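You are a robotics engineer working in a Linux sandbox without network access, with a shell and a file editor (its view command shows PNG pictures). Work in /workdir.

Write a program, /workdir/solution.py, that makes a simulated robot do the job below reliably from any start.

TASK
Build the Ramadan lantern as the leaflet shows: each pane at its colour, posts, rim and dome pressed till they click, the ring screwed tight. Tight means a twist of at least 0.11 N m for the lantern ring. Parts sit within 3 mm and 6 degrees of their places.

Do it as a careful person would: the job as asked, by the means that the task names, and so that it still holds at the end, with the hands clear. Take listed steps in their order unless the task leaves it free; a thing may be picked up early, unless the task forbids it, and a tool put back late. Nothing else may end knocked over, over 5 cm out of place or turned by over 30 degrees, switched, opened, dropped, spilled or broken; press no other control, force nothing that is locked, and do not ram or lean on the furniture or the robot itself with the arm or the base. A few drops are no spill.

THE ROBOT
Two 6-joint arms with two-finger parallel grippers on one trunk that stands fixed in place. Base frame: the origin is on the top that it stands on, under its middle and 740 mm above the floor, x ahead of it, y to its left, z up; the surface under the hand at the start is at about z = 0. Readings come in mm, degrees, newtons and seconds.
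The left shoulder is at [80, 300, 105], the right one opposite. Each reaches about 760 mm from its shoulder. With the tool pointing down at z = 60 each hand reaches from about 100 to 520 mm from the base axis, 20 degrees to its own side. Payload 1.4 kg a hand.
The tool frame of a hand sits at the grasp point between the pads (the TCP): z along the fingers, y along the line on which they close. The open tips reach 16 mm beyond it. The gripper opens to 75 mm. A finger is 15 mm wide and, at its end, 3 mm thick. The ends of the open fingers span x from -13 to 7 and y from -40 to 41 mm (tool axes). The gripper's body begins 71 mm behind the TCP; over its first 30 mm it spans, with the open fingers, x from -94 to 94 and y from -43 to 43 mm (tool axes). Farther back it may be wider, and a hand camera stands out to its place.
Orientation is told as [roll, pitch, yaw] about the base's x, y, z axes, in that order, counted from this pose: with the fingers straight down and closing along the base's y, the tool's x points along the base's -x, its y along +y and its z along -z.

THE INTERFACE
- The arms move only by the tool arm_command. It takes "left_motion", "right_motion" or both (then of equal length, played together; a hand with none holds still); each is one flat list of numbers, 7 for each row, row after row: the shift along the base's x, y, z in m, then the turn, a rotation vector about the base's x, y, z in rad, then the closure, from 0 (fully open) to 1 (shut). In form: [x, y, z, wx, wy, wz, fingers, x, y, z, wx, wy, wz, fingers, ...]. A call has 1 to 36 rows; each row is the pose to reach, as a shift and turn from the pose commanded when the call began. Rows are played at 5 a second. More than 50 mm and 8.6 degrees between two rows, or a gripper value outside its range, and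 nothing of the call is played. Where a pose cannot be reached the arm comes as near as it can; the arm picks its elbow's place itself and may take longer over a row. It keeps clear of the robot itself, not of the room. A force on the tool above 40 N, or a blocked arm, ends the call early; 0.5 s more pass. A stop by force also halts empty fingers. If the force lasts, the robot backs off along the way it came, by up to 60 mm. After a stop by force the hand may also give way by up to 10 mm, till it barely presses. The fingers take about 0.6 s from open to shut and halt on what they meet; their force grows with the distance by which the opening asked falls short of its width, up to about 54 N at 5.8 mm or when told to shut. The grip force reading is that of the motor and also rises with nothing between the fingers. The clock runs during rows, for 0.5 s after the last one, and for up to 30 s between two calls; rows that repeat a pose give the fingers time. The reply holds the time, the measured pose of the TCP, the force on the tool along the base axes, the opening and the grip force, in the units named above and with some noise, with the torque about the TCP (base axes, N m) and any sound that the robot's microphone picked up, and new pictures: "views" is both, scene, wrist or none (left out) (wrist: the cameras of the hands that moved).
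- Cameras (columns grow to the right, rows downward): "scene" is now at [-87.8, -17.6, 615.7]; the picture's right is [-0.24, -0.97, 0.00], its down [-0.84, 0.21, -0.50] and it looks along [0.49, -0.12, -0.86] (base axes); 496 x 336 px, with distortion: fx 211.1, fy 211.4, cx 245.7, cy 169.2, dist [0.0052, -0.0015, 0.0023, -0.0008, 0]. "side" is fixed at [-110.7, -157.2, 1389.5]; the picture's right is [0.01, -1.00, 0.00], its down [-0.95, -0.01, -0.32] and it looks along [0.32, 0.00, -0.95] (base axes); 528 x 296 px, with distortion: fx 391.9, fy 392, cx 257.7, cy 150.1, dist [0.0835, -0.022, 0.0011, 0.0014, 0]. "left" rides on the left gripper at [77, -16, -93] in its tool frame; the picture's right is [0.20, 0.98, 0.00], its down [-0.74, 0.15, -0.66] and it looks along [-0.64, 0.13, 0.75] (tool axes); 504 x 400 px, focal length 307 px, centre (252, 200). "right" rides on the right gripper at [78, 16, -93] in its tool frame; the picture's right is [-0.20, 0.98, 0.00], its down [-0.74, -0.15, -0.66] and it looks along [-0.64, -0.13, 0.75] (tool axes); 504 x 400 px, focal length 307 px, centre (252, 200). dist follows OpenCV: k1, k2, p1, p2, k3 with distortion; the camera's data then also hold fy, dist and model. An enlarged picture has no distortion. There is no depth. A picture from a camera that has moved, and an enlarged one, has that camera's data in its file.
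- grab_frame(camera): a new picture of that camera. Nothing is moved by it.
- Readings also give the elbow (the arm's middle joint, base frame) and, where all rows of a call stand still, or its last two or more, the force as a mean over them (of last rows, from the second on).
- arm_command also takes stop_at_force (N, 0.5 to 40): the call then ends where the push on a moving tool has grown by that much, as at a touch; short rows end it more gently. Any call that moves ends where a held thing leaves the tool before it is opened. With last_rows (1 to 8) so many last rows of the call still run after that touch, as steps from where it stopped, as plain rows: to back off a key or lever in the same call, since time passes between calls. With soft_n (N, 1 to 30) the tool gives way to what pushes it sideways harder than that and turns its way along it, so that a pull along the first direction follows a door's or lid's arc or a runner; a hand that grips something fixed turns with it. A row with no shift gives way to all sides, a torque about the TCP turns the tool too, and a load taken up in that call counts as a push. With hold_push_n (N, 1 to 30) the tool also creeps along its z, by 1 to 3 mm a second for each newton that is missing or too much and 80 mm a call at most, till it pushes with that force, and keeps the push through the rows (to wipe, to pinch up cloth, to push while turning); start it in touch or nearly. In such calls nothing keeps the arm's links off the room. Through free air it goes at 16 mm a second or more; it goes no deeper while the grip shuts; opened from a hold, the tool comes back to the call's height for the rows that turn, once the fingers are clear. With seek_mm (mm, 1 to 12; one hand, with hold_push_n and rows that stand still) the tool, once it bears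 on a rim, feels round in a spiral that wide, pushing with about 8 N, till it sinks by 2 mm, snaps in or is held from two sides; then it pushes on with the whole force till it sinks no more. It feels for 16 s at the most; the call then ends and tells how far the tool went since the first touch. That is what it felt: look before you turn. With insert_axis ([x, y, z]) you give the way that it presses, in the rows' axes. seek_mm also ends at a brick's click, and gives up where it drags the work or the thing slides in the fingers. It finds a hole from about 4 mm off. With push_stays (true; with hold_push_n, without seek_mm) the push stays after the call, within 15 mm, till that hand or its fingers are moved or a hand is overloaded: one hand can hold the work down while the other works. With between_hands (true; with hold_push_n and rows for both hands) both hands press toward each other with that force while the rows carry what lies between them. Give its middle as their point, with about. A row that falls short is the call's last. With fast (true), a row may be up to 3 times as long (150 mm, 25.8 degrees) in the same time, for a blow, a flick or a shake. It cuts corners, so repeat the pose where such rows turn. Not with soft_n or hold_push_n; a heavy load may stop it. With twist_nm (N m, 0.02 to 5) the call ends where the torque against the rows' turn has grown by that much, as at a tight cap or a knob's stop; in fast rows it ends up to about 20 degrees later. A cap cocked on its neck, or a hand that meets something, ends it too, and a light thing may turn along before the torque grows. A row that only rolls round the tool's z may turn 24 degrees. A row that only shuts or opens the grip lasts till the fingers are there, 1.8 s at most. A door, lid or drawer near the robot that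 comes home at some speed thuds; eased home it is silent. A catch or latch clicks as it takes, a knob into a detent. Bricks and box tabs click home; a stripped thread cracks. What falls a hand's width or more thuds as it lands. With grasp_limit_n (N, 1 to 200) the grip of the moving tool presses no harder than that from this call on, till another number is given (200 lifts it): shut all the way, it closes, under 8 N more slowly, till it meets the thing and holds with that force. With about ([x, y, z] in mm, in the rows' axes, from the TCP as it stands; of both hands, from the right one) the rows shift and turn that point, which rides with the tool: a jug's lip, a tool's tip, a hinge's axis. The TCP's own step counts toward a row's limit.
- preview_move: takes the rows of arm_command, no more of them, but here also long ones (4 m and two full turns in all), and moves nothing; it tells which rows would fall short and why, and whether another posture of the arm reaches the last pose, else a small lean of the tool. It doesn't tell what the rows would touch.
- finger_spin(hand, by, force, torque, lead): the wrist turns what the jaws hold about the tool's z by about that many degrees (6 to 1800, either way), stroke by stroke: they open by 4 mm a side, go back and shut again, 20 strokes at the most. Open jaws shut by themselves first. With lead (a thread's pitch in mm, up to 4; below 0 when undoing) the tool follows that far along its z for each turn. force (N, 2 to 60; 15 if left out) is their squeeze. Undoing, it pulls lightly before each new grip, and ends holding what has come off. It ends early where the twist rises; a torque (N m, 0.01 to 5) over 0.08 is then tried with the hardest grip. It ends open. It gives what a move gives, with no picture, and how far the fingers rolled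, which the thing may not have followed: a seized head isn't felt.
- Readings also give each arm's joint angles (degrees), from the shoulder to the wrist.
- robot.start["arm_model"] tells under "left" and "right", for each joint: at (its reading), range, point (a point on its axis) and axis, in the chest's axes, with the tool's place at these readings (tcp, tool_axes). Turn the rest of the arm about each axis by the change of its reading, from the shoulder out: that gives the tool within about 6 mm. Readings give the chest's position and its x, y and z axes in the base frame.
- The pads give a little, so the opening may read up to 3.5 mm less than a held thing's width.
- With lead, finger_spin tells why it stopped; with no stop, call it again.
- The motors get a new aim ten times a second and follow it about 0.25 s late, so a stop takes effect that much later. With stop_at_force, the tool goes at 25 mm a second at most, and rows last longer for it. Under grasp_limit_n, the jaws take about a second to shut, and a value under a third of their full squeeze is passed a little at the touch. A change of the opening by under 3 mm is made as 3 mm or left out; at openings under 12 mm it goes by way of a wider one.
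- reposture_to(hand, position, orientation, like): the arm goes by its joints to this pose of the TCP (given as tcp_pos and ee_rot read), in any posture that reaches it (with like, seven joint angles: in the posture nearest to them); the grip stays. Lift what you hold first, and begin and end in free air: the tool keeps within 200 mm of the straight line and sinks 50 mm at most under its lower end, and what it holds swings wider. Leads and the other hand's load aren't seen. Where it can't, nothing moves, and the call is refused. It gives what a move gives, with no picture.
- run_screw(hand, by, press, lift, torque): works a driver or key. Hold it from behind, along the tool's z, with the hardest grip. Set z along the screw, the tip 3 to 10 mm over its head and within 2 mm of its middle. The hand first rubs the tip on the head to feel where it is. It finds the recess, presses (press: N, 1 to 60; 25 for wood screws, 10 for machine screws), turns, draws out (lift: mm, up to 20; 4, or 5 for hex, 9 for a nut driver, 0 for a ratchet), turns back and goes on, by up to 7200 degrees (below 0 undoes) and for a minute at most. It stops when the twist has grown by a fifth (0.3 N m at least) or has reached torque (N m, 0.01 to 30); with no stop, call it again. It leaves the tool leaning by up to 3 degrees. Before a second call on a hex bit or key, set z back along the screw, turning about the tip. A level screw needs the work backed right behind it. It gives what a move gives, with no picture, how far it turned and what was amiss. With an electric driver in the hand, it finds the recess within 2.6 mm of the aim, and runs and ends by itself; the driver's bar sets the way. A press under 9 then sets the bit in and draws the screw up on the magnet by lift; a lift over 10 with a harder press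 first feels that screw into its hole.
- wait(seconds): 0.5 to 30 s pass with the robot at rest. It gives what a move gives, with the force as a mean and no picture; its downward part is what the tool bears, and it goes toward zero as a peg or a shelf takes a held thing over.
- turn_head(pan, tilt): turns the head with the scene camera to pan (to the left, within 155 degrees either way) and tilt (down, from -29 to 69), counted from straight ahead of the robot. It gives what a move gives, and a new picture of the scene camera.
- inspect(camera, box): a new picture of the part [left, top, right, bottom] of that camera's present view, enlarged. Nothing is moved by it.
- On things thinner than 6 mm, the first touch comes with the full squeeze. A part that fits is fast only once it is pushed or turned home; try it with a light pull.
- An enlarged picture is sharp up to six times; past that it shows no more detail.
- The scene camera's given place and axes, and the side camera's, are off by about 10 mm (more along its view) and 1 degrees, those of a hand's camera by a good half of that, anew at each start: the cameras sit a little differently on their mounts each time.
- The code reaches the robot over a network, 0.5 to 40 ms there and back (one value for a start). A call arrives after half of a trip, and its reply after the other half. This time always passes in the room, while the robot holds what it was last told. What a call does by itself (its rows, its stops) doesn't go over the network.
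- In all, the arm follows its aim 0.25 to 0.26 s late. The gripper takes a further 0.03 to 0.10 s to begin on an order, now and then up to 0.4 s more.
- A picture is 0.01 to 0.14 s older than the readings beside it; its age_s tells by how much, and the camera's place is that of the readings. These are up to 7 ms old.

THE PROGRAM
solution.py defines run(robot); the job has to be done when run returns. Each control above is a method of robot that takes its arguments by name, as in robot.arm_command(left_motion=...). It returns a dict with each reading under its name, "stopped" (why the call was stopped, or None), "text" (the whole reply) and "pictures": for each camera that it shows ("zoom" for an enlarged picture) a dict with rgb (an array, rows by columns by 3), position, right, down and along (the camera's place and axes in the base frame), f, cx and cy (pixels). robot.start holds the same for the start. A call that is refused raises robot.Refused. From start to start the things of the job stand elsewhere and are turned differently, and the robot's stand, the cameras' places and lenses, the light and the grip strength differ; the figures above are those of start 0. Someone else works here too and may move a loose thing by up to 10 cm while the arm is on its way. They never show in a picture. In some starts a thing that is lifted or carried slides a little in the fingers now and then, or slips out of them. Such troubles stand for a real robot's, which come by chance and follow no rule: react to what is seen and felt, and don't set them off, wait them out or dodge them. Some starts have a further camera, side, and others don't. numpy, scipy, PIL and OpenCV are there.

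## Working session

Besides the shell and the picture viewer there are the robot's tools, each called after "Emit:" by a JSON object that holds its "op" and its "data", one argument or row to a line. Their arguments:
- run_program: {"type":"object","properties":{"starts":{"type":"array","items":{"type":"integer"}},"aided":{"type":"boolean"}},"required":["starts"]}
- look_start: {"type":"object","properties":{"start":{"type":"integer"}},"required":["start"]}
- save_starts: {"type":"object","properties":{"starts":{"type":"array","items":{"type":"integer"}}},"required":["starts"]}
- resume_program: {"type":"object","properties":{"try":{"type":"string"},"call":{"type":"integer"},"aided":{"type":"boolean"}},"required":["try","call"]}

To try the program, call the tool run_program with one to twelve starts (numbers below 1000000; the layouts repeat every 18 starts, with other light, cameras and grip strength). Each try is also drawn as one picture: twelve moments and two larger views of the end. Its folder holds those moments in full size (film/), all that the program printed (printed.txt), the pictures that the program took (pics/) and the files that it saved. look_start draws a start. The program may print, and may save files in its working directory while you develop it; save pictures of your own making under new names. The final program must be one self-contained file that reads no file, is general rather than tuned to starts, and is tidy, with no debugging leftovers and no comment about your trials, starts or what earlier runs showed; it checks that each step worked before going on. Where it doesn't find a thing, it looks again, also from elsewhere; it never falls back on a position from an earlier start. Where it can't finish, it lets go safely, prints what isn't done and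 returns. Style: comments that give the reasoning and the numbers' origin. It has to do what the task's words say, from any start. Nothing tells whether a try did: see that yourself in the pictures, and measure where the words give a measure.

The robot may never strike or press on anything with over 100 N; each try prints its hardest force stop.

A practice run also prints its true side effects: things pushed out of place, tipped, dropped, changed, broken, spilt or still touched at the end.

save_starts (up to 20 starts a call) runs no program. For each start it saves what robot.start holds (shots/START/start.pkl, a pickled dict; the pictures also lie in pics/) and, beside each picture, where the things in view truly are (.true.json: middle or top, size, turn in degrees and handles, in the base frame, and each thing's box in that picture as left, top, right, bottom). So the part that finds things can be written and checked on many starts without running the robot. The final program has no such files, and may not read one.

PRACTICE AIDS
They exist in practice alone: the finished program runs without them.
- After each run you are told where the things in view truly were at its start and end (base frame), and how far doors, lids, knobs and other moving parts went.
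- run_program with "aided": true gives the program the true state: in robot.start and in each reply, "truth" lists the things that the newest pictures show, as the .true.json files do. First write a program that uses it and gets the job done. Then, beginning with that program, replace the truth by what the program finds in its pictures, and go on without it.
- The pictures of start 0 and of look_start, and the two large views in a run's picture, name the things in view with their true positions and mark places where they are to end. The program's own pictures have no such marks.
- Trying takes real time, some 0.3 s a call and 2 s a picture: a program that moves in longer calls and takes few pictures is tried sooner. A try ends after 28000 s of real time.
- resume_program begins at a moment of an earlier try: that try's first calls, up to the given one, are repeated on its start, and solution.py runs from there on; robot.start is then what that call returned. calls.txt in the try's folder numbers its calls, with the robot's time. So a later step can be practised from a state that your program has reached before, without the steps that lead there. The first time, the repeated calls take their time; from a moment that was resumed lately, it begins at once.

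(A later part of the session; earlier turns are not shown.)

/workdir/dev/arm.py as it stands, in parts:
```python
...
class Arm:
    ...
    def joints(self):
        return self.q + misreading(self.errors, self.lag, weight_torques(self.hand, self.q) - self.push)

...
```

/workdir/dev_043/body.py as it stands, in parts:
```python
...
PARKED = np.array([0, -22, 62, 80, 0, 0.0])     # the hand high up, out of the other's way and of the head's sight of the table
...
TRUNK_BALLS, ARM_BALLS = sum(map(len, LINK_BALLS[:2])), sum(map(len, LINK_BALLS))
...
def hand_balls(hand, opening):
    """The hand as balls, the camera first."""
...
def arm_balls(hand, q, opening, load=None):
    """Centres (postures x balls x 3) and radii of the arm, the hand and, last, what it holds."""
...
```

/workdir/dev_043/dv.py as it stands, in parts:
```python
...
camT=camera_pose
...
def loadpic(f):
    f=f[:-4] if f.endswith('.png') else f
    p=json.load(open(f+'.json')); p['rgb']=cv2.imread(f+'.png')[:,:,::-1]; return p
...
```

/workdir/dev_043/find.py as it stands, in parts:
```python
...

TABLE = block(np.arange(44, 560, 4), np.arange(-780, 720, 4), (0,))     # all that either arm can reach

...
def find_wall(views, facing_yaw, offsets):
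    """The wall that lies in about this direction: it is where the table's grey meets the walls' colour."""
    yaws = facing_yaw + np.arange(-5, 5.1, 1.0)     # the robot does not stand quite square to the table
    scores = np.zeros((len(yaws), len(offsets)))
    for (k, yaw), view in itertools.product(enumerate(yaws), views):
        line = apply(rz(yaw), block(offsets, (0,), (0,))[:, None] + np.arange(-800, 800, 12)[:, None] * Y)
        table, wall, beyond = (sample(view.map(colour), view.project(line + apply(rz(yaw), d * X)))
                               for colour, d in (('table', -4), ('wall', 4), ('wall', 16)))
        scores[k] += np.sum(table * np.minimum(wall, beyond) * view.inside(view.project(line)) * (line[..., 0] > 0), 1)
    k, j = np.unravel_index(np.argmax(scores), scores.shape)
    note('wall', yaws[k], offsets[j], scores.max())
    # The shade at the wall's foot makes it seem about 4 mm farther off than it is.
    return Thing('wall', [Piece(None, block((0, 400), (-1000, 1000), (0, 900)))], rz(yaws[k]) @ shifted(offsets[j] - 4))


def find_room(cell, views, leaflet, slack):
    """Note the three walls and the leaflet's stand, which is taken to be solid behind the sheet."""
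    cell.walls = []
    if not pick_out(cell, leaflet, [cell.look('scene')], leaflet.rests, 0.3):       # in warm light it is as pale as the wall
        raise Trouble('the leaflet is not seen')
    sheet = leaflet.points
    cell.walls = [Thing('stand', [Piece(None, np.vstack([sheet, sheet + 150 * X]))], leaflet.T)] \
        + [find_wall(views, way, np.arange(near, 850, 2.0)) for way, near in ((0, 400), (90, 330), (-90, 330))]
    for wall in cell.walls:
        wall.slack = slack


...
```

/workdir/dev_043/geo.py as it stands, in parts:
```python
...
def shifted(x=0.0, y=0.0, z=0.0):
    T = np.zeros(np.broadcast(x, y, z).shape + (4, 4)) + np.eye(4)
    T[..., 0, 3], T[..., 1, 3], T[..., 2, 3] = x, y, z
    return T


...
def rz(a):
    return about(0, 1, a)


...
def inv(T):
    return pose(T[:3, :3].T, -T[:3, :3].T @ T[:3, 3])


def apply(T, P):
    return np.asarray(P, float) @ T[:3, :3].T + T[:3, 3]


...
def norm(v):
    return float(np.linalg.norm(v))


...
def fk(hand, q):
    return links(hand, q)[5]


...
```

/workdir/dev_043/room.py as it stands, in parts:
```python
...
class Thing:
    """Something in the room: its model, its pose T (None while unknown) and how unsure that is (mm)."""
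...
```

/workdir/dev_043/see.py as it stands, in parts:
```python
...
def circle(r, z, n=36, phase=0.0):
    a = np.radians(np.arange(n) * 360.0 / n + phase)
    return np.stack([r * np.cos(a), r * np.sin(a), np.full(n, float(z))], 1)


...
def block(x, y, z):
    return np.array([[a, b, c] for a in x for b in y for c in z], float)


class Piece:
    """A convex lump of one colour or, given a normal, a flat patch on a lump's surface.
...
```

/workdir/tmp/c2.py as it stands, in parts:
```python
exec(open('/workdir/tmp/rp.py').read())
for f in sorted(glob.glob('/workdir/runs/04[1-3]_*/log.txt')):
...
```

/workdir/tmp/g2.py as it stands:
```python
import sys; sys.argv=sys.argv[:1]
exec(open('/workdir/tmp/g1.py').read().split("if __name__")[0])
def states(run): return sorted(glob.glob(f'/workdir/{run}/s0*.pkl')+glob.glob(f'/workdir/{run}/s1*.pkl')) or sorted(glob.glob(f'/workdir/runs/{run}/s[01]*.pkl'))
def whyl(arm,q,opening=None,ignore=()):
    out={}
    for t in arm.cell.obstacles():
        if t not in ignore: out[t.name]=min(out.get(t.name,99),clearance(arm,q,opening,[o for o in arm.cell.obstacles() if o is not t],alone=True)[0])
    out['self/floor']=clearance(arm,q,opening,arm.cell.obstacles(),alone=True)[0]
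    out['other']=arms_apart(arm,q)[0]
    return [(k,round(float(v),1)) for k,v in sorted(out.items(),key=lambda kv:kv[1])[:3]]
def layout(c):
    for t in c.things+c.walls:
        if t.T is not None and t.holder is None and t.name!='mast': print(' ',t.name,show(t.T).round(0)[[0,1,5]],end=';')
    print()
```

```bash
cd /workdir && for f in runs/04[0-3]*/log.txt; do grep -H "TEXT" $f | grep -v "torque grew\|held thing left" | sed "s/'heard: [a-z, ]*'//" | grep -v "TEXT \[\] *$" | cut -c6-240; done | tail -40; sed -n 18,28p runs/043_start1014/log.txt | cut -c1-200; awk '$1>=28 && $1<=37' runs/043_start1014/joints.txt
```

```text
041_start56/log.txt:c424   TEXT ["left hand out of reach, approached as far as the arm can: row 1 (row 1: the arm can't take that pose from this posture; short by 0.0 mm and 3.0 degrees)"] 
041_start64/log.txt:c797   TEXT ['stopped in row 6 (left hand): the force on the tool passed its limit at 40 N (the readings are from after the stop); the commanded pose is now the measured one'] 
041_start65/log.txt:c425   TEXT ["left hand out of reach, approached as far as the arm can: row 1 (row 1: the arm can't take that pose from this posture; short by 0.0 mm and 4.0 degrees)"] 
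041_start65/log.txt:c625   TEXT ["left hand out of reach, approached as far as the arm can: row 1 (row 1: the arm can't take that pose from this posture; short by 0.0 mm and 3.0 degrees)"] 
041_start66/log.txt:c103   TEXT ["right hand out of reach, approached as far as the arm can: row 20 (row 20: the arm would meet the robot's body; short by 7.0 mm and 0.0 degrees)"] 
041_start66/log.txt:c833   TEXT ['right hand out of reach, approached as far as the arm can: row 2 (row 2: joint 4 at its end (1 is at the shoulder); short by 4.0 mm and 2.0 degrees)'] 
043_start1010/log.txt:c159   TEXT ["right hand out of reach, approached as far as the arm can: row 21 (row 21: the arm would meet the robot's body; short by 4.0 mm and 0.0 degrees)"] 
043_start1014/log.txt:c35   TEXT ['the right forearm leant on something, up to 52 N', 'stopped in row 15 (right hand): the arm was blocked (forearm on something outside); the commanded pose is now the measured one'] 
043_start1014/log.txt:c36   TEXT ['the right forearm leant on something, up to 13 N'] 
043_start1017/log.txt:c709   TEXT ['the left forearm leant on something, up to 40 N'] 
043_start1017/log.txt:c713   TEXT ['the left forearm leant on something, up to 40 N'] 
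043_start1019/log.txt:c157   TEXT ["right hand out of reach, approached as far as the arm can: row 12 (row 12: the arm would meet the robot's body; short by 7.0 mm and 2.0 degrees)"] 
043_start1019/log.txt:c626   TEXT ['stopped in row 7 (left hand): the force on the tool passed its limit at 40 N (the readings are from after the stop); the commanded pose is now the measured one'] 
043_start1019/log.txt:c951   TEXT ['right hand out of reach, approached as far as the arm can: row 20 (row 20: joint 4 at its end (1 is at the shoulder); short by 4.0 mm and 1.0 degrees)'] 
043_start1020/log.txt:c146   TEXT ["right hand out of reach, approached as far as the arm can: row 22 (row 22: the arm would meet the robot's body; short by 12.0 mm and 1.0 degrees)"] 
043_start1021/log.txt:c151   TEXT ["left hand out of reach, approached as far as the arm can: row 22 (row 22: the arm would meet the robot's body; short by 5.0 mm and 6.0 degrees)"] 
c30 calib right base [262.3 -183.6 -14.8 -1.4 -0.3 -105.9] 0.95 321 [270.1 -181.5 -103.1] #8@30
c30 route 22.00 100 1 3 
c32 calib right base [270.9 -177.3 1.1 -0.7 1.3 -102.6] 0.95 338 [272.5 -181.4 -102.8] #9@32
c32 route 22.00 100 2 3 
c34 calib right base [269.3 -184.1 -1.5 -1 -0.4 -102.6] 0.91 320 [272.2 -183.3 -102.8] #10@34
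c34 route 22.00 100 7 3 
c35   TEXT ['the right forearm leant on something, up to 52 N', 'stopped in row 15 (right hand): the arm was blocked (forearm on something outside); the commanded pose is now the measured one'] 
c36   TEXT ['the right forearm leant on something, up to 13 N'] 
c37 calib right base [274.1 -183.4 -1 0.3 -0.1 -102.6] 0.99 425 [271.6 -184.1 -102.9] #11@37
c37 calibrated [-2.7 -6.4 -16 0.1 0.7 -0.2] [-0.4 1.6 -1.8 0.3 1.6 -3.1] [0 0.2 -0.8 -0.1 -0.3 3.2] 
c48 see scene leaflet [430.6 -413.1 0.6 -0.5 -0.6 -0.5] [-0.7 -5.9 0.6 -0.4 -0.6 0.7] 1.00 201 #12@48
28 -0.1 -22.3 61.8 80.0 0.7 -0.1 30.6 -18.5 110.7 78.1 1.4 1.5 75.0 75.0
31 -0.5 -22.4 61.8 79.9 0.7 -0.1 70.6 -32.5 119.7 82.0 -27.3 -103.2 75.0 75.0
33 -0.4 -22.1 61.4 80.1 0.8 0.0 -0.1 -44.3 122.7 82.6 18.0 86.1 75.0 75.0
35 -0.6 -21.7 61.1 80.1 0.9 0.1 20.2 -62.1 113.2 71.2 -0.3 15.1 75.0 75.0
36 -0.5 -21.7 61.1 80.1 0.8 0.1 40.7 -13.4 103.7 82.4 -8.6 -53.5 75.0 75.0
```

```bash
cd /workdir && cat dev/body.py; grep -n "^c70[3-9]\|^c71[0-9]" runs/043_start1017/log.txt | cut -c1-160 | grep -v "far\|lantern"; awk '$1>=703 && $1<=720' runs/043_start1017/joints.txt
```

```text
# ---------------------------------------------------------------- the robot's own shape
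# Measured in its pictures, in tool axes. A finger is a right-angled plate: its straight edge faces the
# camera at x = 7, its end is 12 mm wide at z = 16, and its far edge slopes away at about 45 degrees.

TIP = 16.0
FULL_OPENING = 75.0
PARKED = np.array([0, -22, 62, 80, 0, 0.0])     # the hand high up, out of the other's way and of the head's sight of the table
CAMERA = {'left': np.array([77.0, -16.0, -93.0]), 'right': np.array([78.0, 16.0, -93.0])}


@functools.lru_cache(200)
def hand_model(opening):
    end = [(7, 0, TIP), (7, 2.8, TIP), (-4.6, 0, TIP), (-4.6, 2, TIP)]
    pad = [(7, 0, -7.7), (7, 6.85, -7.7), (-20.6, 0, -3), (-20.6, 2, -3)]
    neck = [(7, 2.4, -30), (7, 14, -30), (-46, 2.4, -30), (-46, 3, -30)]
    root = [(7, 3, -52), (7, 34, -52), (-92, 3, -42), (-92, 20, -52)]
    model = [Piece('dark', [(x, side * (y + opening / 2 + 0.1), z) for x, y, z in points], rough=rough)
             for side in (1, -1) for points, rough in ((end + pad, False), (pad + neck, False), (neck + root, True))]
    return model + [Piece('dark', block((-95, 12), (-43, 43), (-85, -48)), rough=True)]


# The rest of the arm as boxes for the pictures, and as balls (x, y, z, radius) for keeping clear.
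LINK_BOXES = [[Piece(None, block(*size), rough=True) for size in sizes] for sizes in (
    [((-40, 42), (-46, 46), (-105, 28))],
    [((-30, 30), (-42, 42), (-20, UPPER + 40))],
    [((-105, 40), (-58, 58), (-45, 90)), ((-100, -20), (-42, 42), (0, FORE + 40))],
    [((-82, 35), (-38, 38), (-30, 112))],
    [],
    [((-76, -12), (-32, 32), (-190, -85))])]
LINK_BALLS = [np.array(balls, float) for balls in (
    [(0, 0, -60, 58), (10, 0, 0, 60)],
    [(0, 0, z, 42) for z in (55, 110, 165, 215)],
    [(0, 0, 0, 58), (-55, 0, 35, 56)] + [(-60, 0, z, 42) for z in (95, 145, 195, 245)],
    [(-54, 0, 30, 37), (-58, 0, 76, 39), (-10, 0, 50, 38)])]
TRUNK_BALLS, ARM_BALLS = sum(map(len, LINK_BALLS[:2])), sum(map(len, LINK_BALLS))
ELBOW_BALLS = TRUNK_BALLS + 3


@functools.lru_cache(200)
def hand_balls(hand, opening):
    """The hand as balls, the camera first."""
    balls = []
    for z, thick, far in ((14.5, 3, -6), (10, 3.8, -10), (4.5, 4.8, -15), (-2, 6, -21), (-10, 8, -28),
                          (-20, 11, -37), (-31, 15, -52), (-44, 24, -92)):
        r = thick / 2
        balls += [(x, side * (opening / 2 + r), z, r) for x in np.linspace(7 - r, far + r, 5) for side in (1, -1)]
    balls += [(x, y, -68, 17) for x in (-78, -54, -30, -5) for y in (-26, 0, 26)]
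    balls += [(x, y, -55, 5) for x in (-90, -66, -42, -18, 7) for y in (-38, 38)]
    balls += [(x, y, -55, 5) for x in (-90, 7) for y in (-19, 0, 19)]
    balls += [(x, side * (opening / 2 + 16), -62, 12) for x in (-80, -42, -5) for side in (1, -1)]
    balls += [(-44, 0, z, 32) for z in (-105, -135, -165)]
    y = CAMERA[hand][1]
    return np.array([(85, y, -102, 24), (55, y, -107, 13), (30, y / 2, -110, 13), (5, y / 4, -112, 13)] + balls)


def arm_blockers(hand, q, opening):
    frames = links(hand, q)
    return list(zip(LINK_BOXES, frames)) + [(hand_model(round(opening)), frames[5])]


def arm_balls(hand, q, opening, load=None):
    """Centres (postures x balls x 3) and radii of the arm, the hand and, last, what it holds."""
    frames = links(hand, np.atleast_2d(q))
    tool = hand_balls(hand, round(opening))
    sets = LINK_BALLS + [tool if load is None else np.vstack([tool, load])]
    centres = [b[:, :3] @ np.swapaxes(T[:, :3, :3], 1, 2) + T[:, None, :3, 3]
               for b, T in zip(sets, frames[:4] + frames[5:])]
    return np.concatenate(centres, 1), np.concatenate([b[:, 3] for b in sets])


826:c703 press 4 False [0.34 0.42 1.36 -0.04 -0.59 0.11] [1.3 1.2 6.3] 2.20 
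827:c704 press 9 False [1.14 0.59 1.36 -0.1 -1.3 0.12] [1.2 1.1 10.7] 2.20 
828:c707 route 22.00 100 1 3 
829:c708 watch 2 9 [0.53 -0.82 -0.23] 1.23 0.83 
830:c709   TEXT ['the left forearm leant on something, up to 40 N'] 
834:c712 held 0 [-1.14 -0.24 -1.99] [0.6 2.5 0.1] 0.87 471 rel [0.4 0.3 122.7 0.3 0.2 -120.1] 
835:c712    #318@710
836:c712    #319@711
837:c712    #320@712
838:c713   TEXT ['the left forearm leant on something, up to 40 N'] 
842:c718 held 0 [-1.4 -0.4 -2.1] [0.7 2.2 0.] 0.72 354 rel [0 0.2 124.1 0.5 -0 -120.1] 
843:c718    #321@716
844:c718    #322@717
845:c718    #323@718
703 1.0 -22.1 61.2 80.4 -0.3 0.2 57.1 12.8 85.6 61.0 1.9 6.8 11.8 2.2
704 1.0 -22.1 61.2 80.4 -0.3 0.2 57.2 12.2 86.5 60.1 1.8 6.7 11.8 2.2
705 1.0 -22.1 61.2 80.4 -0.3 0.2 57.2 11.2 87.2 59.1 1.6 6.6 11.8 2.2
706 1.0 -22.1 61.1 80.5 -0.3 0.2 57.2 11.3 87.5 59.3 1.6 6.6 11.8 14.1
707 1.2 -22.1 61.1 80.5 -0.6 0.1 57.1 11.2 80.1 66.1 1.7 6.7 11.8 14.1
708 1.2 -22.1 61.1 80.5 -0.6 0.1 64.4 13.8 75.3 72.6 -9.6 -29.5 11.8 75.1
709 -11.5 -53.0 124.9 73.3 -37.8 -29.5 64.4 13.8 75.4 72.6 -9.6 -29.5 11.8 75.1
713 -12.1 -52.8 125.0 72.0 -36.7 -28.4 63.2 13.9 79.9 68.5 -9.5 -28.6 11.8 75.1
714 -12.0 -52.8 125.0 72.1 -36.7 -28.5 64.5 14.8 79.2 68.7 -9.7 -29.1 11.8 75.1
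715 -11.8 -52.7 125.0 72.2 -36.9 -28.7 63.6 14.7 79.2 68.7 -10.0 -28.9 11.8 75.1
719 -11.8 -52.7 125.0 72.2 -36.9 -28.7 64.3 13.7 81.7 66.6 -10.0 -29.2 11.8 75.1
720 -11.8 -52.7 125.0 72.2 -36.9 -28.7 64.1 14.0 81.3 66.9 -10.0 -29.1 11.8 74.7
```

```bash
cd /workdir && grep -h " wall " runs/043_start1014/log.txt runs/043_start1017/log.txt | cut -c1-60 | paste -sd' '; ls runs/043_start1014 | grep -v "^v\|^m0\|^s0"; ls runs/043_start1014/film runs/043_start1014/pics | head -24; cat > tmp/c4.py <<'E'
exec(open('/workdir/tmp/g2.py').read())
# least x of each arm's balls over all runs, by elbow
import collections
rows=[]
for f in sorted(glob.glob('/workdir/runs/0[34]*/joints.txt')):
    try: J=np.loadtxt(f,ndmin=2)
    except Exception: continue
    for h,sl in (('left',slice(1,7)),('right',slice(7,13))):
        c,r=arm_balls(h,J[:,sl],30); x=(c[:,:,0]-r).min(1); k=np.argmin(x); b=np.argmin(c[k,:,0]-r)
        rows.append((x[k],f.split('/')[-2],h,int(J[k,0]),J[k,sl].round(),c[k,b].round(),b))
for r in sorted(rows,key=lambda r:r[0])[:16]: print(round(r[0]),*r[1:])
E
python3 tmp/c4.py
```

```text
c15 wall -1.00 540.00 40.43  c15 wall 91.00 418.00 61.22  c15 wall -91.00 670.00 15.57  c48 wall -1.00 554.00 39.85  c48 wall 91.00 418.00 59.90  c48 wall -91.00 704.00 13.63  c94 wall 0.00 550.00 44.65  c94 wall 91.00 420.00 59.73  c94 wall -90.00 708.00 12.85  c15 wall 0.00 550.00 38.95  c15 wall 92.00 424.00 62.50  c15 wall -89.00 690.00 12.85  c47 wall -3.00 558.00 39.16  c47 wall 87.00 432.00 67.28  c47 wall -94.00 694.00 15.98  c94 wall -3.00 554.00 40.51  c94 wall 87.00 432.00 67.23  c94 wall -93.00 702.00 14.20 
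calls.txt
film
film.png
joints.txt
log.txt
pics
printed.txt
prof.txt
solution.py
runs/043_start1014/film:
00_0s.png
01_37s.png
02_87s.png
03_114s.png
04_176s.png
05_248s.png
06_354s.png
07_498s.png
08_685s.png
09_805s.png
10_945s.png
11_1093s.png

runs/043_start1014/pics:
000_left.json
000_left.png
000_right.json
000_right.png
000_scene.json
000_scene.png
000_side.json
000_side.png
003_scene.json
-203 043_start1014 right 35 [ 20. -62. 113.  71.  -0.  15.] [-147. -376.  293.] 7
-196 042_start83 left 813 [ -9. -57. 117.  66. -37. -28.] [-138.  331.  250.] 6
-193 042_start86 left 647 [ -8. -55. 133.  74. -32. -56.] [-135.  327.  255.] 6
-192 042_start73 left 591 [ -9. -55. 133.  74. -32. -56.] [-134.  330.  257.] 6
-191 043_start1022 left 551 [-10. -55. 132.  74. -31. -54.] [-133.  335.  256.] 6
-191 042_start77 left 604 [ -8. -54. 133.  71. -29. -51.] [-133.  327.  259.] 6
-190 042_start87 left 708 [-19. -58. 124.  76. -41. -34.] [-132.  366.  247.] 6
-185 043_start1017 left 885 [-11. -53. 125.  73. -37. -29.] [-127.  338.  264.] 6
-182 042_start79 right 36 [  9. -51. 127.  81.  23.  32.] [-124. -329.  270.] 6
-182 043_start1020 left 733 [-25. -58. 124.  74. -39. -29.] [-124.  387.  246.] 6
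-176 041_start68 right 37 [ 28. -58. 128.  76.   6.  39.] [-118. -396.  247.] 6
-172 043_start1009 right 35 [ 28. -55. 129.  72.   6.  39.] [-114. -391.  256.] 6
-171 042_start79 left 752 [-11. -48. 121.  82. -50. -57.] [-113.  333.  281.] 6
-171 043_start1008 left 861 [-11. -48. 126.  56. -64. -46.] [-113.  335.  282.] 6
-170 043_start1009 left 593 [  0. -47. 126.  83. -36. -50.] [-112.  298.  286.] 6
-167 041_start65 right 31 [ 24. -51. 122.  78.  13.  16.] [-109. -374.  272.] 6
```

View /workdir/runs/043_start1014/film/01_37s.png

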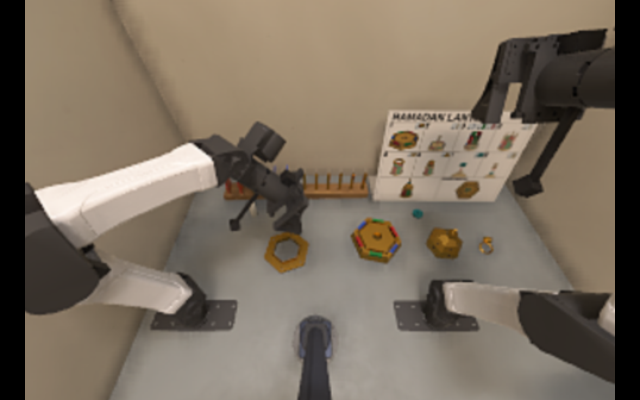

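View /workdir/runs/043_start1014/pics/000_side.png

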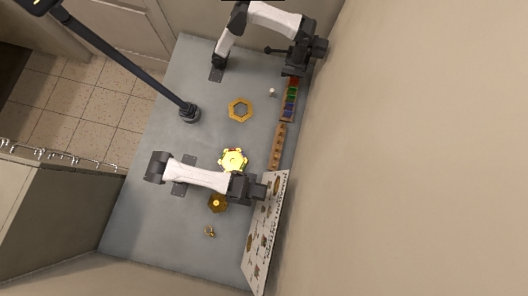

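```bash
cd /workdir && cat > tmp/c5.py <<'E'
exec(open('/workdir/tmp/rp.py').read())
ims=[]
for d in sorted(glob.glob('/workdir/runs/04[23]_*')):
    f=d+'/pics/000_side.png'
    if not os.path.exists(f): continue
    p=loadpic(f); im=cv2.imread(f); T=camT(p)
    for x,col in ((-100,(0,255,0)),(-150,(0,255,255)),(-200,(0,0,255))):
        P=apply(inv(T),np.c_[np.full(60,x),np.linspace(-720,450,60),np.zeros(60)])
        uv,_=cv2.projectPoints(P,np.zeros(3),np.zeros(3),np.array([[p['f'],0,p['cx']],[0,p.get('fy',p['f']),p['cy']],[0,0,1]]),np.array(p.get('dist',[0]*5),float))
        for u in uv[:,0]: cv2.circle(im,tuple(u.round().astype(int)),1,col,-1)
    cv2.putText(im,d[-6:],(5,20),0,0.6,(0,255,255),2); ims.append(cv2.resize(im,(528,296)))
print(len(ims)); ims=ims[:12]
while len(ims)%3: ims.append(ims[0]*0)
cv2.imwrite('/workdir/tmp/a.jpg',np.vstack([np.hstack(ims[i:i+3]) for i in range(0,len(ims),3)]))
E
python3 tmp/c5.py
```

```text
24
```

View /workdir/tmp/a.jpg

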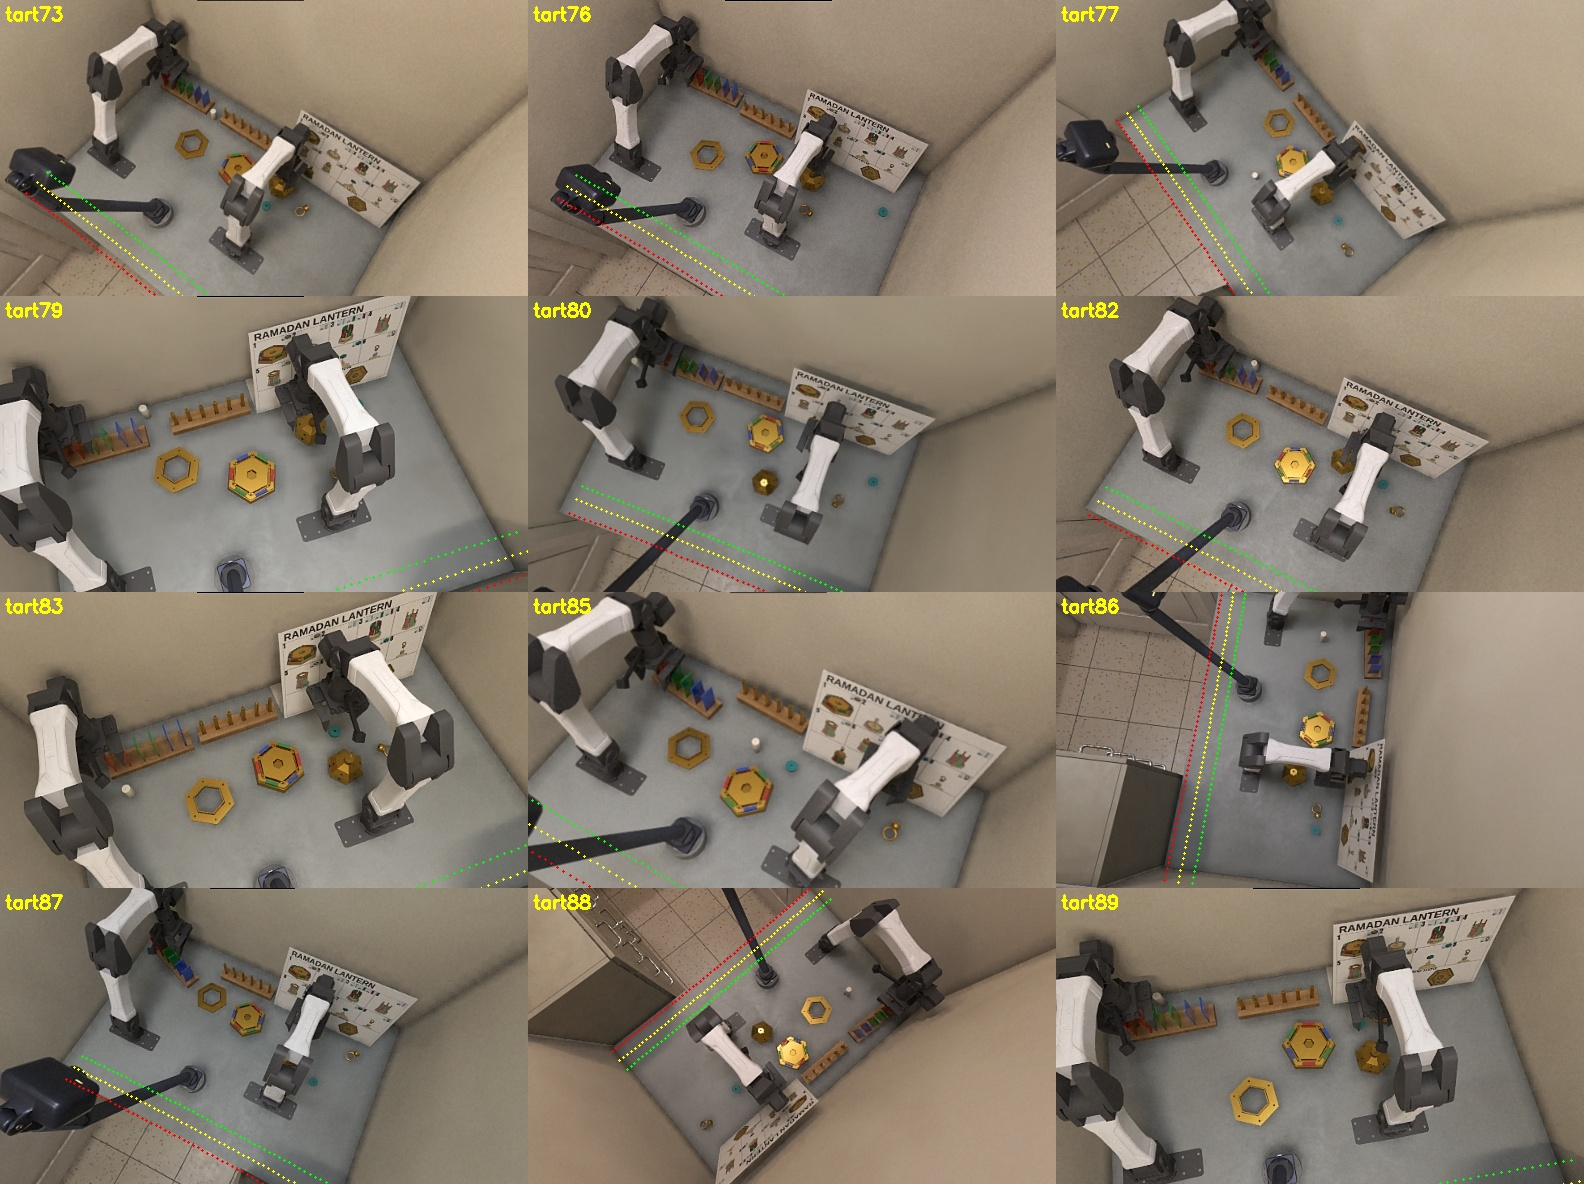

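```bash
cd /workdir && cat > tmp/c4.py <<'E'
exec(open('/workdir/tmp/g2.py').read())
rows=[]
for f in sorted(glob.glob('/workdir/runs/04*/log.txt')):
    J=np.loadtxt(f.replace('log','joints'),ndmin=2)
    for l in open(f):
        w=l.split()
        if len(w)>1 and w[1] in('closed','peck','stroke','collar','drag'):
            k=np.searchsorted(J[:,0],int(w[0][1:]),'right')-1
            if w[1]!='closed' and k>0:
                h='left' if np.abs(J[k,1:7]-J[k-1,1:7]).sum()>np.abs(J[k,7:13]-J[k-1,7:13]).sum() else 'right'
            elif w[1]=='closed': h=hand
            q=J[k,1:7] if h=='left' else J[k,7:13]
            c,r=arm_balls(h,q,30); rows.append(((c[0,:,0]-1.15*r).min(),f.split('/')[-2],w[0],w[1],h,q.round()))
        if len(w)>1 and w[1]=='grasp': hand='left' if ' left ' in l else 'right'
rows.sort(key=lambda r:r[0]); seen=set()
for r in rows:
    if (r[1],r[3]) not in seen and len(seen)<10: seen.add((r[1],r[3])); print(round(r[0]),*r[1:])
c,r=arm_balls('left',PARKED,30); print((c[0,:,0]-1.15*r).min())
for f in sorted(glob.glob('/workdir/runs/04[23]*/log.txt')):
    w=[l.split() for l in open(f) if ' wall ' in l]; print(f.split('/')[-2][-4:],round(np.mean([float(a[2])-b for a,b in zip(w[:3],(0,90,-90))]),1),round(np.mean([float(a[2])-b for a,b in zip(w[-3:],(0,90,-90))]),1),end=' | ')
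E
python3 tmp/c4.py
```

```text
Traceback (most recent call last):
  File "/workdir/tmp/c4.py", line 4, in <module>
    J=np.loadtxt(f.replace('log','joints'),ndmin=2)
FileNotFoundError: /workdir/runs/040_start12/joints.txt not found.
```

```bash
cd /workdir && sed -i 's#runs/04\*/log#runs/04[123]*/log#' tmp/c4.py && python3 tmp/c4.py
```

```text
-179 043_start1008 c935 stroke left [-11. -48. 126.  56. -64. -46.]
-169 043_start1022 c744 collar left [-12. -45. 121.  78. -46. -68.]
-155 043_start1017 c743 closed right [  6. -40. 140.  64. -21. -50.]
-143 042_start87 c779 closed right [-23. -40. 156.  38. -27. -44.]
-141 043_start1009 c768 closed right [ 12. -37. 155.  39. -20. -36.]
-140 042_start73 c760 closed right [ 12. -36. 155.  38. -20. -36.]
-138 043_start1022 c767 closed right [-18. -37. 139.  66.  22.  64.]
-138 042_start83 c750 closed right [ 29. -40. 143.  59. -36. -60.]
-136 041_start65 c896 closed right [ 17. -36. 140.  58. -24. -50.]
-135 043_start1011 c568 closed left [ -7. -34. 151.  50.  14.  42.]
-102.93101869431568
rt73 -0.3 -0.7 | rt76 -0.3 2.0 | rt77 0.3 -1.7 | rt79 0.7 0.3 | rt80 0.3 -0.3 | rt82 0.3 0.0 | rt83 0.3 1.3 | rt85 0.0 0.3 | rt86 -0.7 -2.0 | rt87 1.0 1.3 | rt88 0.3 -0.7 | rt89 0.3 1.0 | 1008 0.3 -0.3 | 1009 -0.3 -0.7 | 1010 1.3 1.3 | 1011 0.0 -1.0 | 1013 1.3 0.7 | 1014 -0.3 0.3 | 1017 1.0 -3.0 | 1019 0.0 1.0 | 1020 0.7 -0.3 | 1021 -2.0 0.7 | 1022 0.7 -1.7 | 1023 0.7 0.7 | 
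```

```bash
cd /workdir && python3 - <<'E'
import sys; sys.path.insert(0,'tmp'); from sub import sub
sub('find.py','''    """Note the three walls and the leaflet's stand, which is taken to be solid behind the sheet."""''','''    """Note the three walls, the leaflet's stand, which is taken to be solid behind the sheet, and the room's rear.

    There a cabinet and a door frame stand at the table's edge, 200 mm behind the robot, in reach of the elbows."""''')
sub('find.py','''    cell.walls = [Thing('stand', [Piece(None, np.vstack([sheet, sheet + 150 * X]))], leaflet.T)] \\
        + [find_wall(views, way, np.arange(near, 850, 2.0)) for way, near in ((0, 400), (90, 330), (-90, 330))]
''','''    cell.walls = [Thing('stand', [Piece(None, np.vstack([sheet, sheet + 150 * X]))], leaflet.T),
                  Thing('rear', WALL, rz(180) @ shifted(170)),
                  *[find_wall(views, way, np.arange(near, 850, 2.0)) for way, near in ((0, 400), (90, 330), (-90, 330))]]
''')
sub('find.py','''    return Thing('wall', [Piece(None, block((0, 400), (-1000, 1000), (0, 900)))], rz(yaws[k]) @ shifted(offsets[j] - 4))''','''    return Thing('wall', WALL, rz(yaws[k]) @ shifted(offsets[j] - 4))''')
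sub('find.py','''TABLE = block(''','''WALL = [Piece(None, block((0, 400), (-1000, 1000), (0, 900)))]
TABLE = block(''')
E
cat > tmp/c6.py <<'E'
exec(open('/workdir/tmp/g2.py').read())
def selfgap(h,q,w=75):
    c,r=arm_balls(h,q,w); hand=slice(ARM_BALLS,None)
    G=np.linalg.norm(c[:,hand,None]-c[:,None,:TRUNK_BALLS],axis=-1)-r[hand,None]-r[:TRUNK_BALLS]
    return G
for f in sorted(glob.glob('/workdir/runs/0[34]*/log.txt')):
    for l in open(f):
        if "meet the robot's body" in l:
            try: J=np.loadtxt(f.replace('log','joints'),ndmin=2)
            except Exception: continue
            c=int(l.split()[0][1:]); k=np.searchsorted(J[:,0],c); h='left' if 'left hand' in l else 'right'
            q=J[k,1:7] if h=='left' else J[k,7:13]; w=J[k,13 if h=='left' else 14]
            G=selfgap(h,q,w)[0]; i,j=np.unravel_index(np.argmin(G[4:]),G[4:].shape); cb,r=arm_balls(h,q,w)
            mast=(np.hypot(cb[0,:,0]+10,cb[0,:,1])-r-22)
            print(f.split('/')[-2],c,h,q,'cam',G[0].min().round(),'rest',G[4:].min().round(),hand_balls(h,round(w))[i+4].round(),j,'mast',mast.min().round(),mast.argmin(),fk(h,q)[:3,3].round())
E
python3 tmp/c6.py
```

```text
041_start66 103 right [ 85.4 -48.4 156.9  19.3 -21.2  -1.9] cam 19.0 rest 72.0 [ -44.    0. -165.   32.] 1 mast 61.0 127 [137. -77.  84.]
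043_start1010 159 right [ 83.8 -47.8 157.2  17.4 -20.6   0.2] cam 22.0 rest 73.0 [ -44.    0. -165.   32.] 1 mast 64.0 127 [143. -75.  85.]
043_start1019 157 right [ 84.4 -37.8 152.8  17.9 -24.3 -12.8] cam 44.0 rest 94.0 [ -44.    0. -165.   32.] 1 mast 68.0 129 [143. -62.  77.]
043_start1020 146 right [ 85.2 -49.4 157.7  18.2 -21.   -0.7] cam 20.0 rest 70.0 [ -44.    0. -165.   32.] 1 mast 61.0 127 [138. -76.  85.]
043_start1021 151 left [-112.9  -23.   141.    59.7   23.    54. ] cam 40.0 rest 29.0 [ -5.  54. -62.  12.] 1 mast 36.0 13 [ 33. 154.  44.]
```

```bash
cd /workdir && cat > tmp/c6.py <<'E'
exec(open('/workdir/tmp/g2.py').read())
rows=[]
for f in sorted(glob.glob('/workdir/runs/0[34]*/joints.txt')):
    J=np.loadtxt(f,ndmin=2); bad={int(l.split()[0][1:]) for l in open(f.replace('joints','log')) if 'out of reach' in l and 'TEXT' in l}
    for h,sl in (('left',slice(1,7)),('right',slice(7,13))):
        c,r=arm_balls(h,J[:,sl],40); g=(np.hypot(c[:,:,0]+10,c[:,:,1])-r-22); m=g.min(1)
        new=np.r_[True,np.abs(np.diff(J[:,sl],axis=0)).max(1)>3]
        for k in np.flatnonzero((m<72)&new): b=g[k].argmin(); rows.append((round(m[k]),f.split('/')[-2],int(J[k,0]),h,J[k,sl].round(),b,c[k,b].round(),int(J[k,0]) in bad))
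for r in sorted(rows,key=lambda r:r[0])[:32]: print(*r)
print(len(rows),ARM_BALLS)
E
python3 tmp/c6.py
```

```text
-19 043_start1019 933 right [ 97. -18. 116.  22. -59.  22.] 13 [ 27. -20. 398.] False
-11 043_start1019 906 right [ 95. -20. 119.  25. -64.  26.] 13 [ 35. -23. 378.] False
-5 043_start1019 932 right [ 95. -21. 126.   5. -58.  18.] 13 [ 37. -32. 372.] False
0 043_start1019 905 right [ 94. -22. 126.  11. -64.  23.] 13 [ 43. -32. 367.] False
1 043_start1019 880 right [ 93. -21. 120.  23. -62.  31.] 13 [ 44. -30. 381.] False
9 043_start1019 929 right [ 93. -22. 130.  -5. -58.  12.] 13 [ 47. -41. 370.] False
11 043_start1019 879 right [ 92. -23. 128.   9. -62.  28.] 13 [ 50. -39. 368.] False
12 041_start67 519 left [-84.  -0. 104.  40.  23.  28.] 15 [ 46.  18. 174.] False
12 043_start1019 902 right [ 92. -22. 131.  -1. -63.  18.] 13 [ 52. -39. 359.] False
12 043_start1022 861 right [ 90. -19. 112.  32. -56. -31.] 13 [ 59. -25. 408.] False
15 042_start86 938 right [ 89. -16. 108.  36. -53. -32.] 13 [ 66. -10. 406.] False
16 041_start56 906 right [ 89.  -9.  96.  59. -53. -50.] 13 [ 66.  13. 408.] False
16 043_start1020 230 left [-80.  12.  86.  72.  28.  70.] 15 [ 39. -37. 197.] False
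17 041_start56 878 right [ 89. -10.  96.  58. -53. -48.] 13 [ 68.   9. 414.] False
17 042_start79 948 right [ 88.  -9.  94.  67. -57. -59.] 13 [ 68.   6. 403.] False
17 042_start79 953 right [ 89.  -8.  94.  69. -57. -60.] 13 [ 68.   9. 401.] False
17 042_start79 1045 right [ 89.  -8.  95.  68. -56. -60.] 13 [ 68.   9. 395.] False
17 042_start79 1056 right [ 88. -10.  97.  65. -57. -57.] 13 [ 68.   3. 398.] False
18 041_start56 883 right [ 88. -10.  97.  57. -52. -47.] 13 [ 69.   7. 413.] False
18 041_start56 896 right [ 89.  -9.  96.  58. -53. -49.] 13 [ 68.  12. 409.] False
18 042_start79 958 right [ 88.  -8.  94.  68. -56. -59.] 13 [ 69.   8. 402.] False
18 042_start79 966 right [ 88.  -8.  94.  67. -56. -58.] 13 [ 69.   7. 402.] False
18 042_start79 985 right [ 88.  -8.  94.  68. -57. -59.] 13 [ 69.   9. 399.] False
18 042_start79 989 right [ 88.  -8.  94.  68. -56. -59.] 13 [ 69.   8. 402.] False
18 042_start79 1015 right [ 88.  -8.  95.  68. -57. -60.] 13 [ 68.  10. 396.] False
18 042_start79 1019 right [ 88.  -8.  95.  68. -56. -59.] 13 [ 68.   8. 398.] False
18 042_start79 1026 right [ 88.  -8.  95.  68. -57. -59.] 13 [ 69.  10. 397.] False
19 041_start56 888 right [ 88.  -9.  96.  57. -52. -47.] 13 [ 70.   9. 413.] False
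19 041_start56 901 right [ 88.  -9.  96.  58. -52. -48.] 13 [ 69.  12. 410.] False
19 042_start79 940 right [ 88. -10.  95.  67. -55. -57.] 13 [ 69.   2. 406.] False
19 042_start79 974 right [ 88.  -8.  94.  68. -56. -59.] 13 [ 69.   8. 400.] False
19 042_start79 981 right [ 88.  -8.  94.  68. -56. -59.] 13 [ 69.   9. 401.] False
1149 15
```

```bash
cd /workdir && cat > tmp/c6.py <<'E'
exec(open('/workdir/tmp/g2.py').read())
rows=[]
for f in sorted(glob.glob('/workdir/runs/0[34]*/joints.txt')):
    J=np.loadtxt(f,ndmin=2); bad={int(l.split()[0][1:]) for l in open(f.replace('joints','log')) if 'meet the robot' in l and 'TEXT' in l}
    for h,sl in (('left',slice(1,7)),('right',slice(7,13))):
        c,r=arm_balls(h,J[:,sl],40); G=np.linalg.norm(c[:,ARM_BALLS,None]-c[:,:TRUNK_BALLS],axis=-1)-r[ARM_BALLS]-r[:TRUNK_BALLS]; m=G.min(1)
        new=np.r_[True,np.abs(np.diff(J[:,sl],axis=0)).max(1)>6]
        for k in np.flatnonzero((m<50)&new): b=G[k].argmin(); rows.append((round(m[k]),f.split('/')[-2],int(J[k,0]),h,J[k,sl].round(),b,'cam',c[k,ARM_BALLS].round(),'tcp',fk(h,J[k,sl])[:3,3].round(),int(J[k,0]) in bad))
for r in sorted(rows,key=lambda r:r[0])[:30]: print(*r)
print(len(rows),ARM_BALLS)
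E
python3 tmp/c6.py; grep -B1 -A0 "meet the robot" runs/0[0-3]*/log.txt | grep -c TEXT; grep "^15[79] \|^146 " runs/043_start10{10,19,20}/calls.txt | cut -c1-200
```

```text
-7 043_start1010 658 left [-28. -22. 142.  40.  -1.  -3.] 1 cam [131. 250. 105.] tcp [237. 205.  37.] False
-5 043_start1010 662 left [-27. -23. 139.  45.  -0.  -2.] 1 cam [132. 250. 121.] tcp [240. 208.  54.] False
-3 043_start1010 656 left [-27. -24. 137.  48.  -1.  -3.] 1 cam [132. 253. 133.] tcp [239. 209.  66.] False
0 042_start79 832 right [-14.   9. 124.  79.  -7.  10.] 3 cam [ 153. -338.  195.] tcp [ 170. -355.   63.] False
0 042_start79 838 right [-14.   8. 126.  76.  -7.  11.] 3 cam [ 147. -339.  185.] tcp [ 166. -356.   53.] False
1 041_start67 556 right [ 56. -48. 135.  52.  -2.  18.] 1 cam [ 115. -264.  168.] tcp [ 182. -150.  147.] False
1 042_start73 561 left [ -9. -55. 133.  74. -32. -56.] 1 cam [108. 342. 167.] tcp [169. 224. 149.] False
1 042_start77 565 left [ -8. -54. 133.  71. -30. -50.] 1 cam [107. 340. 169.] tcp [181. 231. 149.] False
1 042_start79 508 left [-12. -38. 142.  50. -50. -45.] 1 cam [153. 283. 109.] tcp [206. 160. 115.] False
1 042_start79 36 right [  9. -51. 127.  81.  23.  32.] 2 cam [  55. -326.  200.] tcp [ 149. -241.  158.] False
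1 042_start86 590 left [ -8. -55. 133.  74. -32. -56.] 1 cam [105. 344. 168.] tcp [169. 228. 149.] False
2 041_start64 613 left [-11. -38. 142.  50. -50. -45.] 1 cam [155. 285. 110.] tcp [209. 163. 116.] False
2 041_start66 166 right [  0. -26. 129.  84.  57.  76.] 1 cam [ 147. -312.  141.] tcp [ 183. -184.  147.] False
2 043_start1017 80 right [ 11. -29. 122.  80.  -8.   6.] 3 cam [  89. -302.  230.] tcp [ 189. -304.  142.] False
2 043_start1022 81 right [ 12. -30. 123.  79.  -9.   6.] 3 cam [  89. -302.  226.] tcp [ 190. -303.  139.] False
3 041_start64 144 left [-69. -23. 120.  82.   6.  -2.] 3 cam [ 71. 261. 236.] tcp [123. 190. 136.] False
3 042_start86 96 right [ 12. -29. 122.  79.  -9.   6.] 3 cam [  91. -301.  228.] tcp [ 191. -304.  140.] False
3 042_start86 744 right [ 16. -35. 119.  86. -10.   6.] 3 cam [  64. -308.  248.] tcp [ 168. -304.  164.] False
3 043_start1022 537 left [-10. -55. 132.  74. -31. -54.] 1 cam [107. 341. 171.] tcp [169. 224. 152.] False
4 042_start83 743 right [ 23. -38. 124.  79. -10.  12.] 3 cam [  76. -317.  226.] tcp [ 184. -288.  153.] False
5 043_start1009 561 left [  1. -47. 126.  83. -36. -50.] 2 cam [ 81. 334. 190.] tcp [161. 230. 163.] False
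5 043_start1011 561 left [-33. -26. 120.  82.   9.  -9.] 3 cam [ 95. 295. 240.] tcp [182. 261. 145.] False
6 041_start65 31 right [ 24. -51. 122.  78.  13.  16.] 3 cam [  54. -310.  220.] tcp [ 155. -232.  180.] False
6 043_start1008 527 left [ -2. -47. 126.  82. -36. -49.] 2 cam [ 84. 332. 191.] tcp [161. 226. 164.] False
6 043_start1010 995 right [ -7. -18. 120.  81.  12.  15.] 3 cam [ 113. -310.  230.] tcp [ 197. -292.  128.] False
6 043_start1017 735 right [ 10. -35. 120.  85.  -8.  -6.] 3 cam [  63. -278.  242.] tcp [ 168. -300.  162.] False
6 043_start1022 759 right [ 15. -34. 118.  87. -10.   6.] 3 cam [  66. -308.  251.] tcp [ 169. -305.  166.] False
7 043_start1017 709 left [-12. -53. 125.  73. -38. -30.] 2 cam [ 73. 297. 201.] tcp [158. 194. 196.] False
8 041_start62 97 left [-49. -15. 125.  73.  23.  12.] 2 cam [ 96. 237. 189.] tcp [198. 225. 103.] False
8 042_start87 703 left [-19. -57. 124.  76. -41. -34.] 2 cam [ 65. 300. 202.] tcp [125. 180. 207.] False
359 15
7
runs/043_start1010/calls.txt:146 252.6 s inspect
runs/043_start1010/calls.txt:157 290.1 s arm_command
runs/043_start1010/calls.txt:159 296.0 s arm_command
runs/043_start1019/calls.txt:146 262.7 s arm_command
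runs/043_start1019/calls.txt:157 304.8 s arm_command
runs/043_start1019/calls.txt:159 310.2 s inspect
runs/043_start1020/calls.txt:146 270.5 s arm_command
runs/043_start1020/calls.txt:157 283.9 s inspect
runs/043_start1020/calls.txt:159 288.9 s inspect
```

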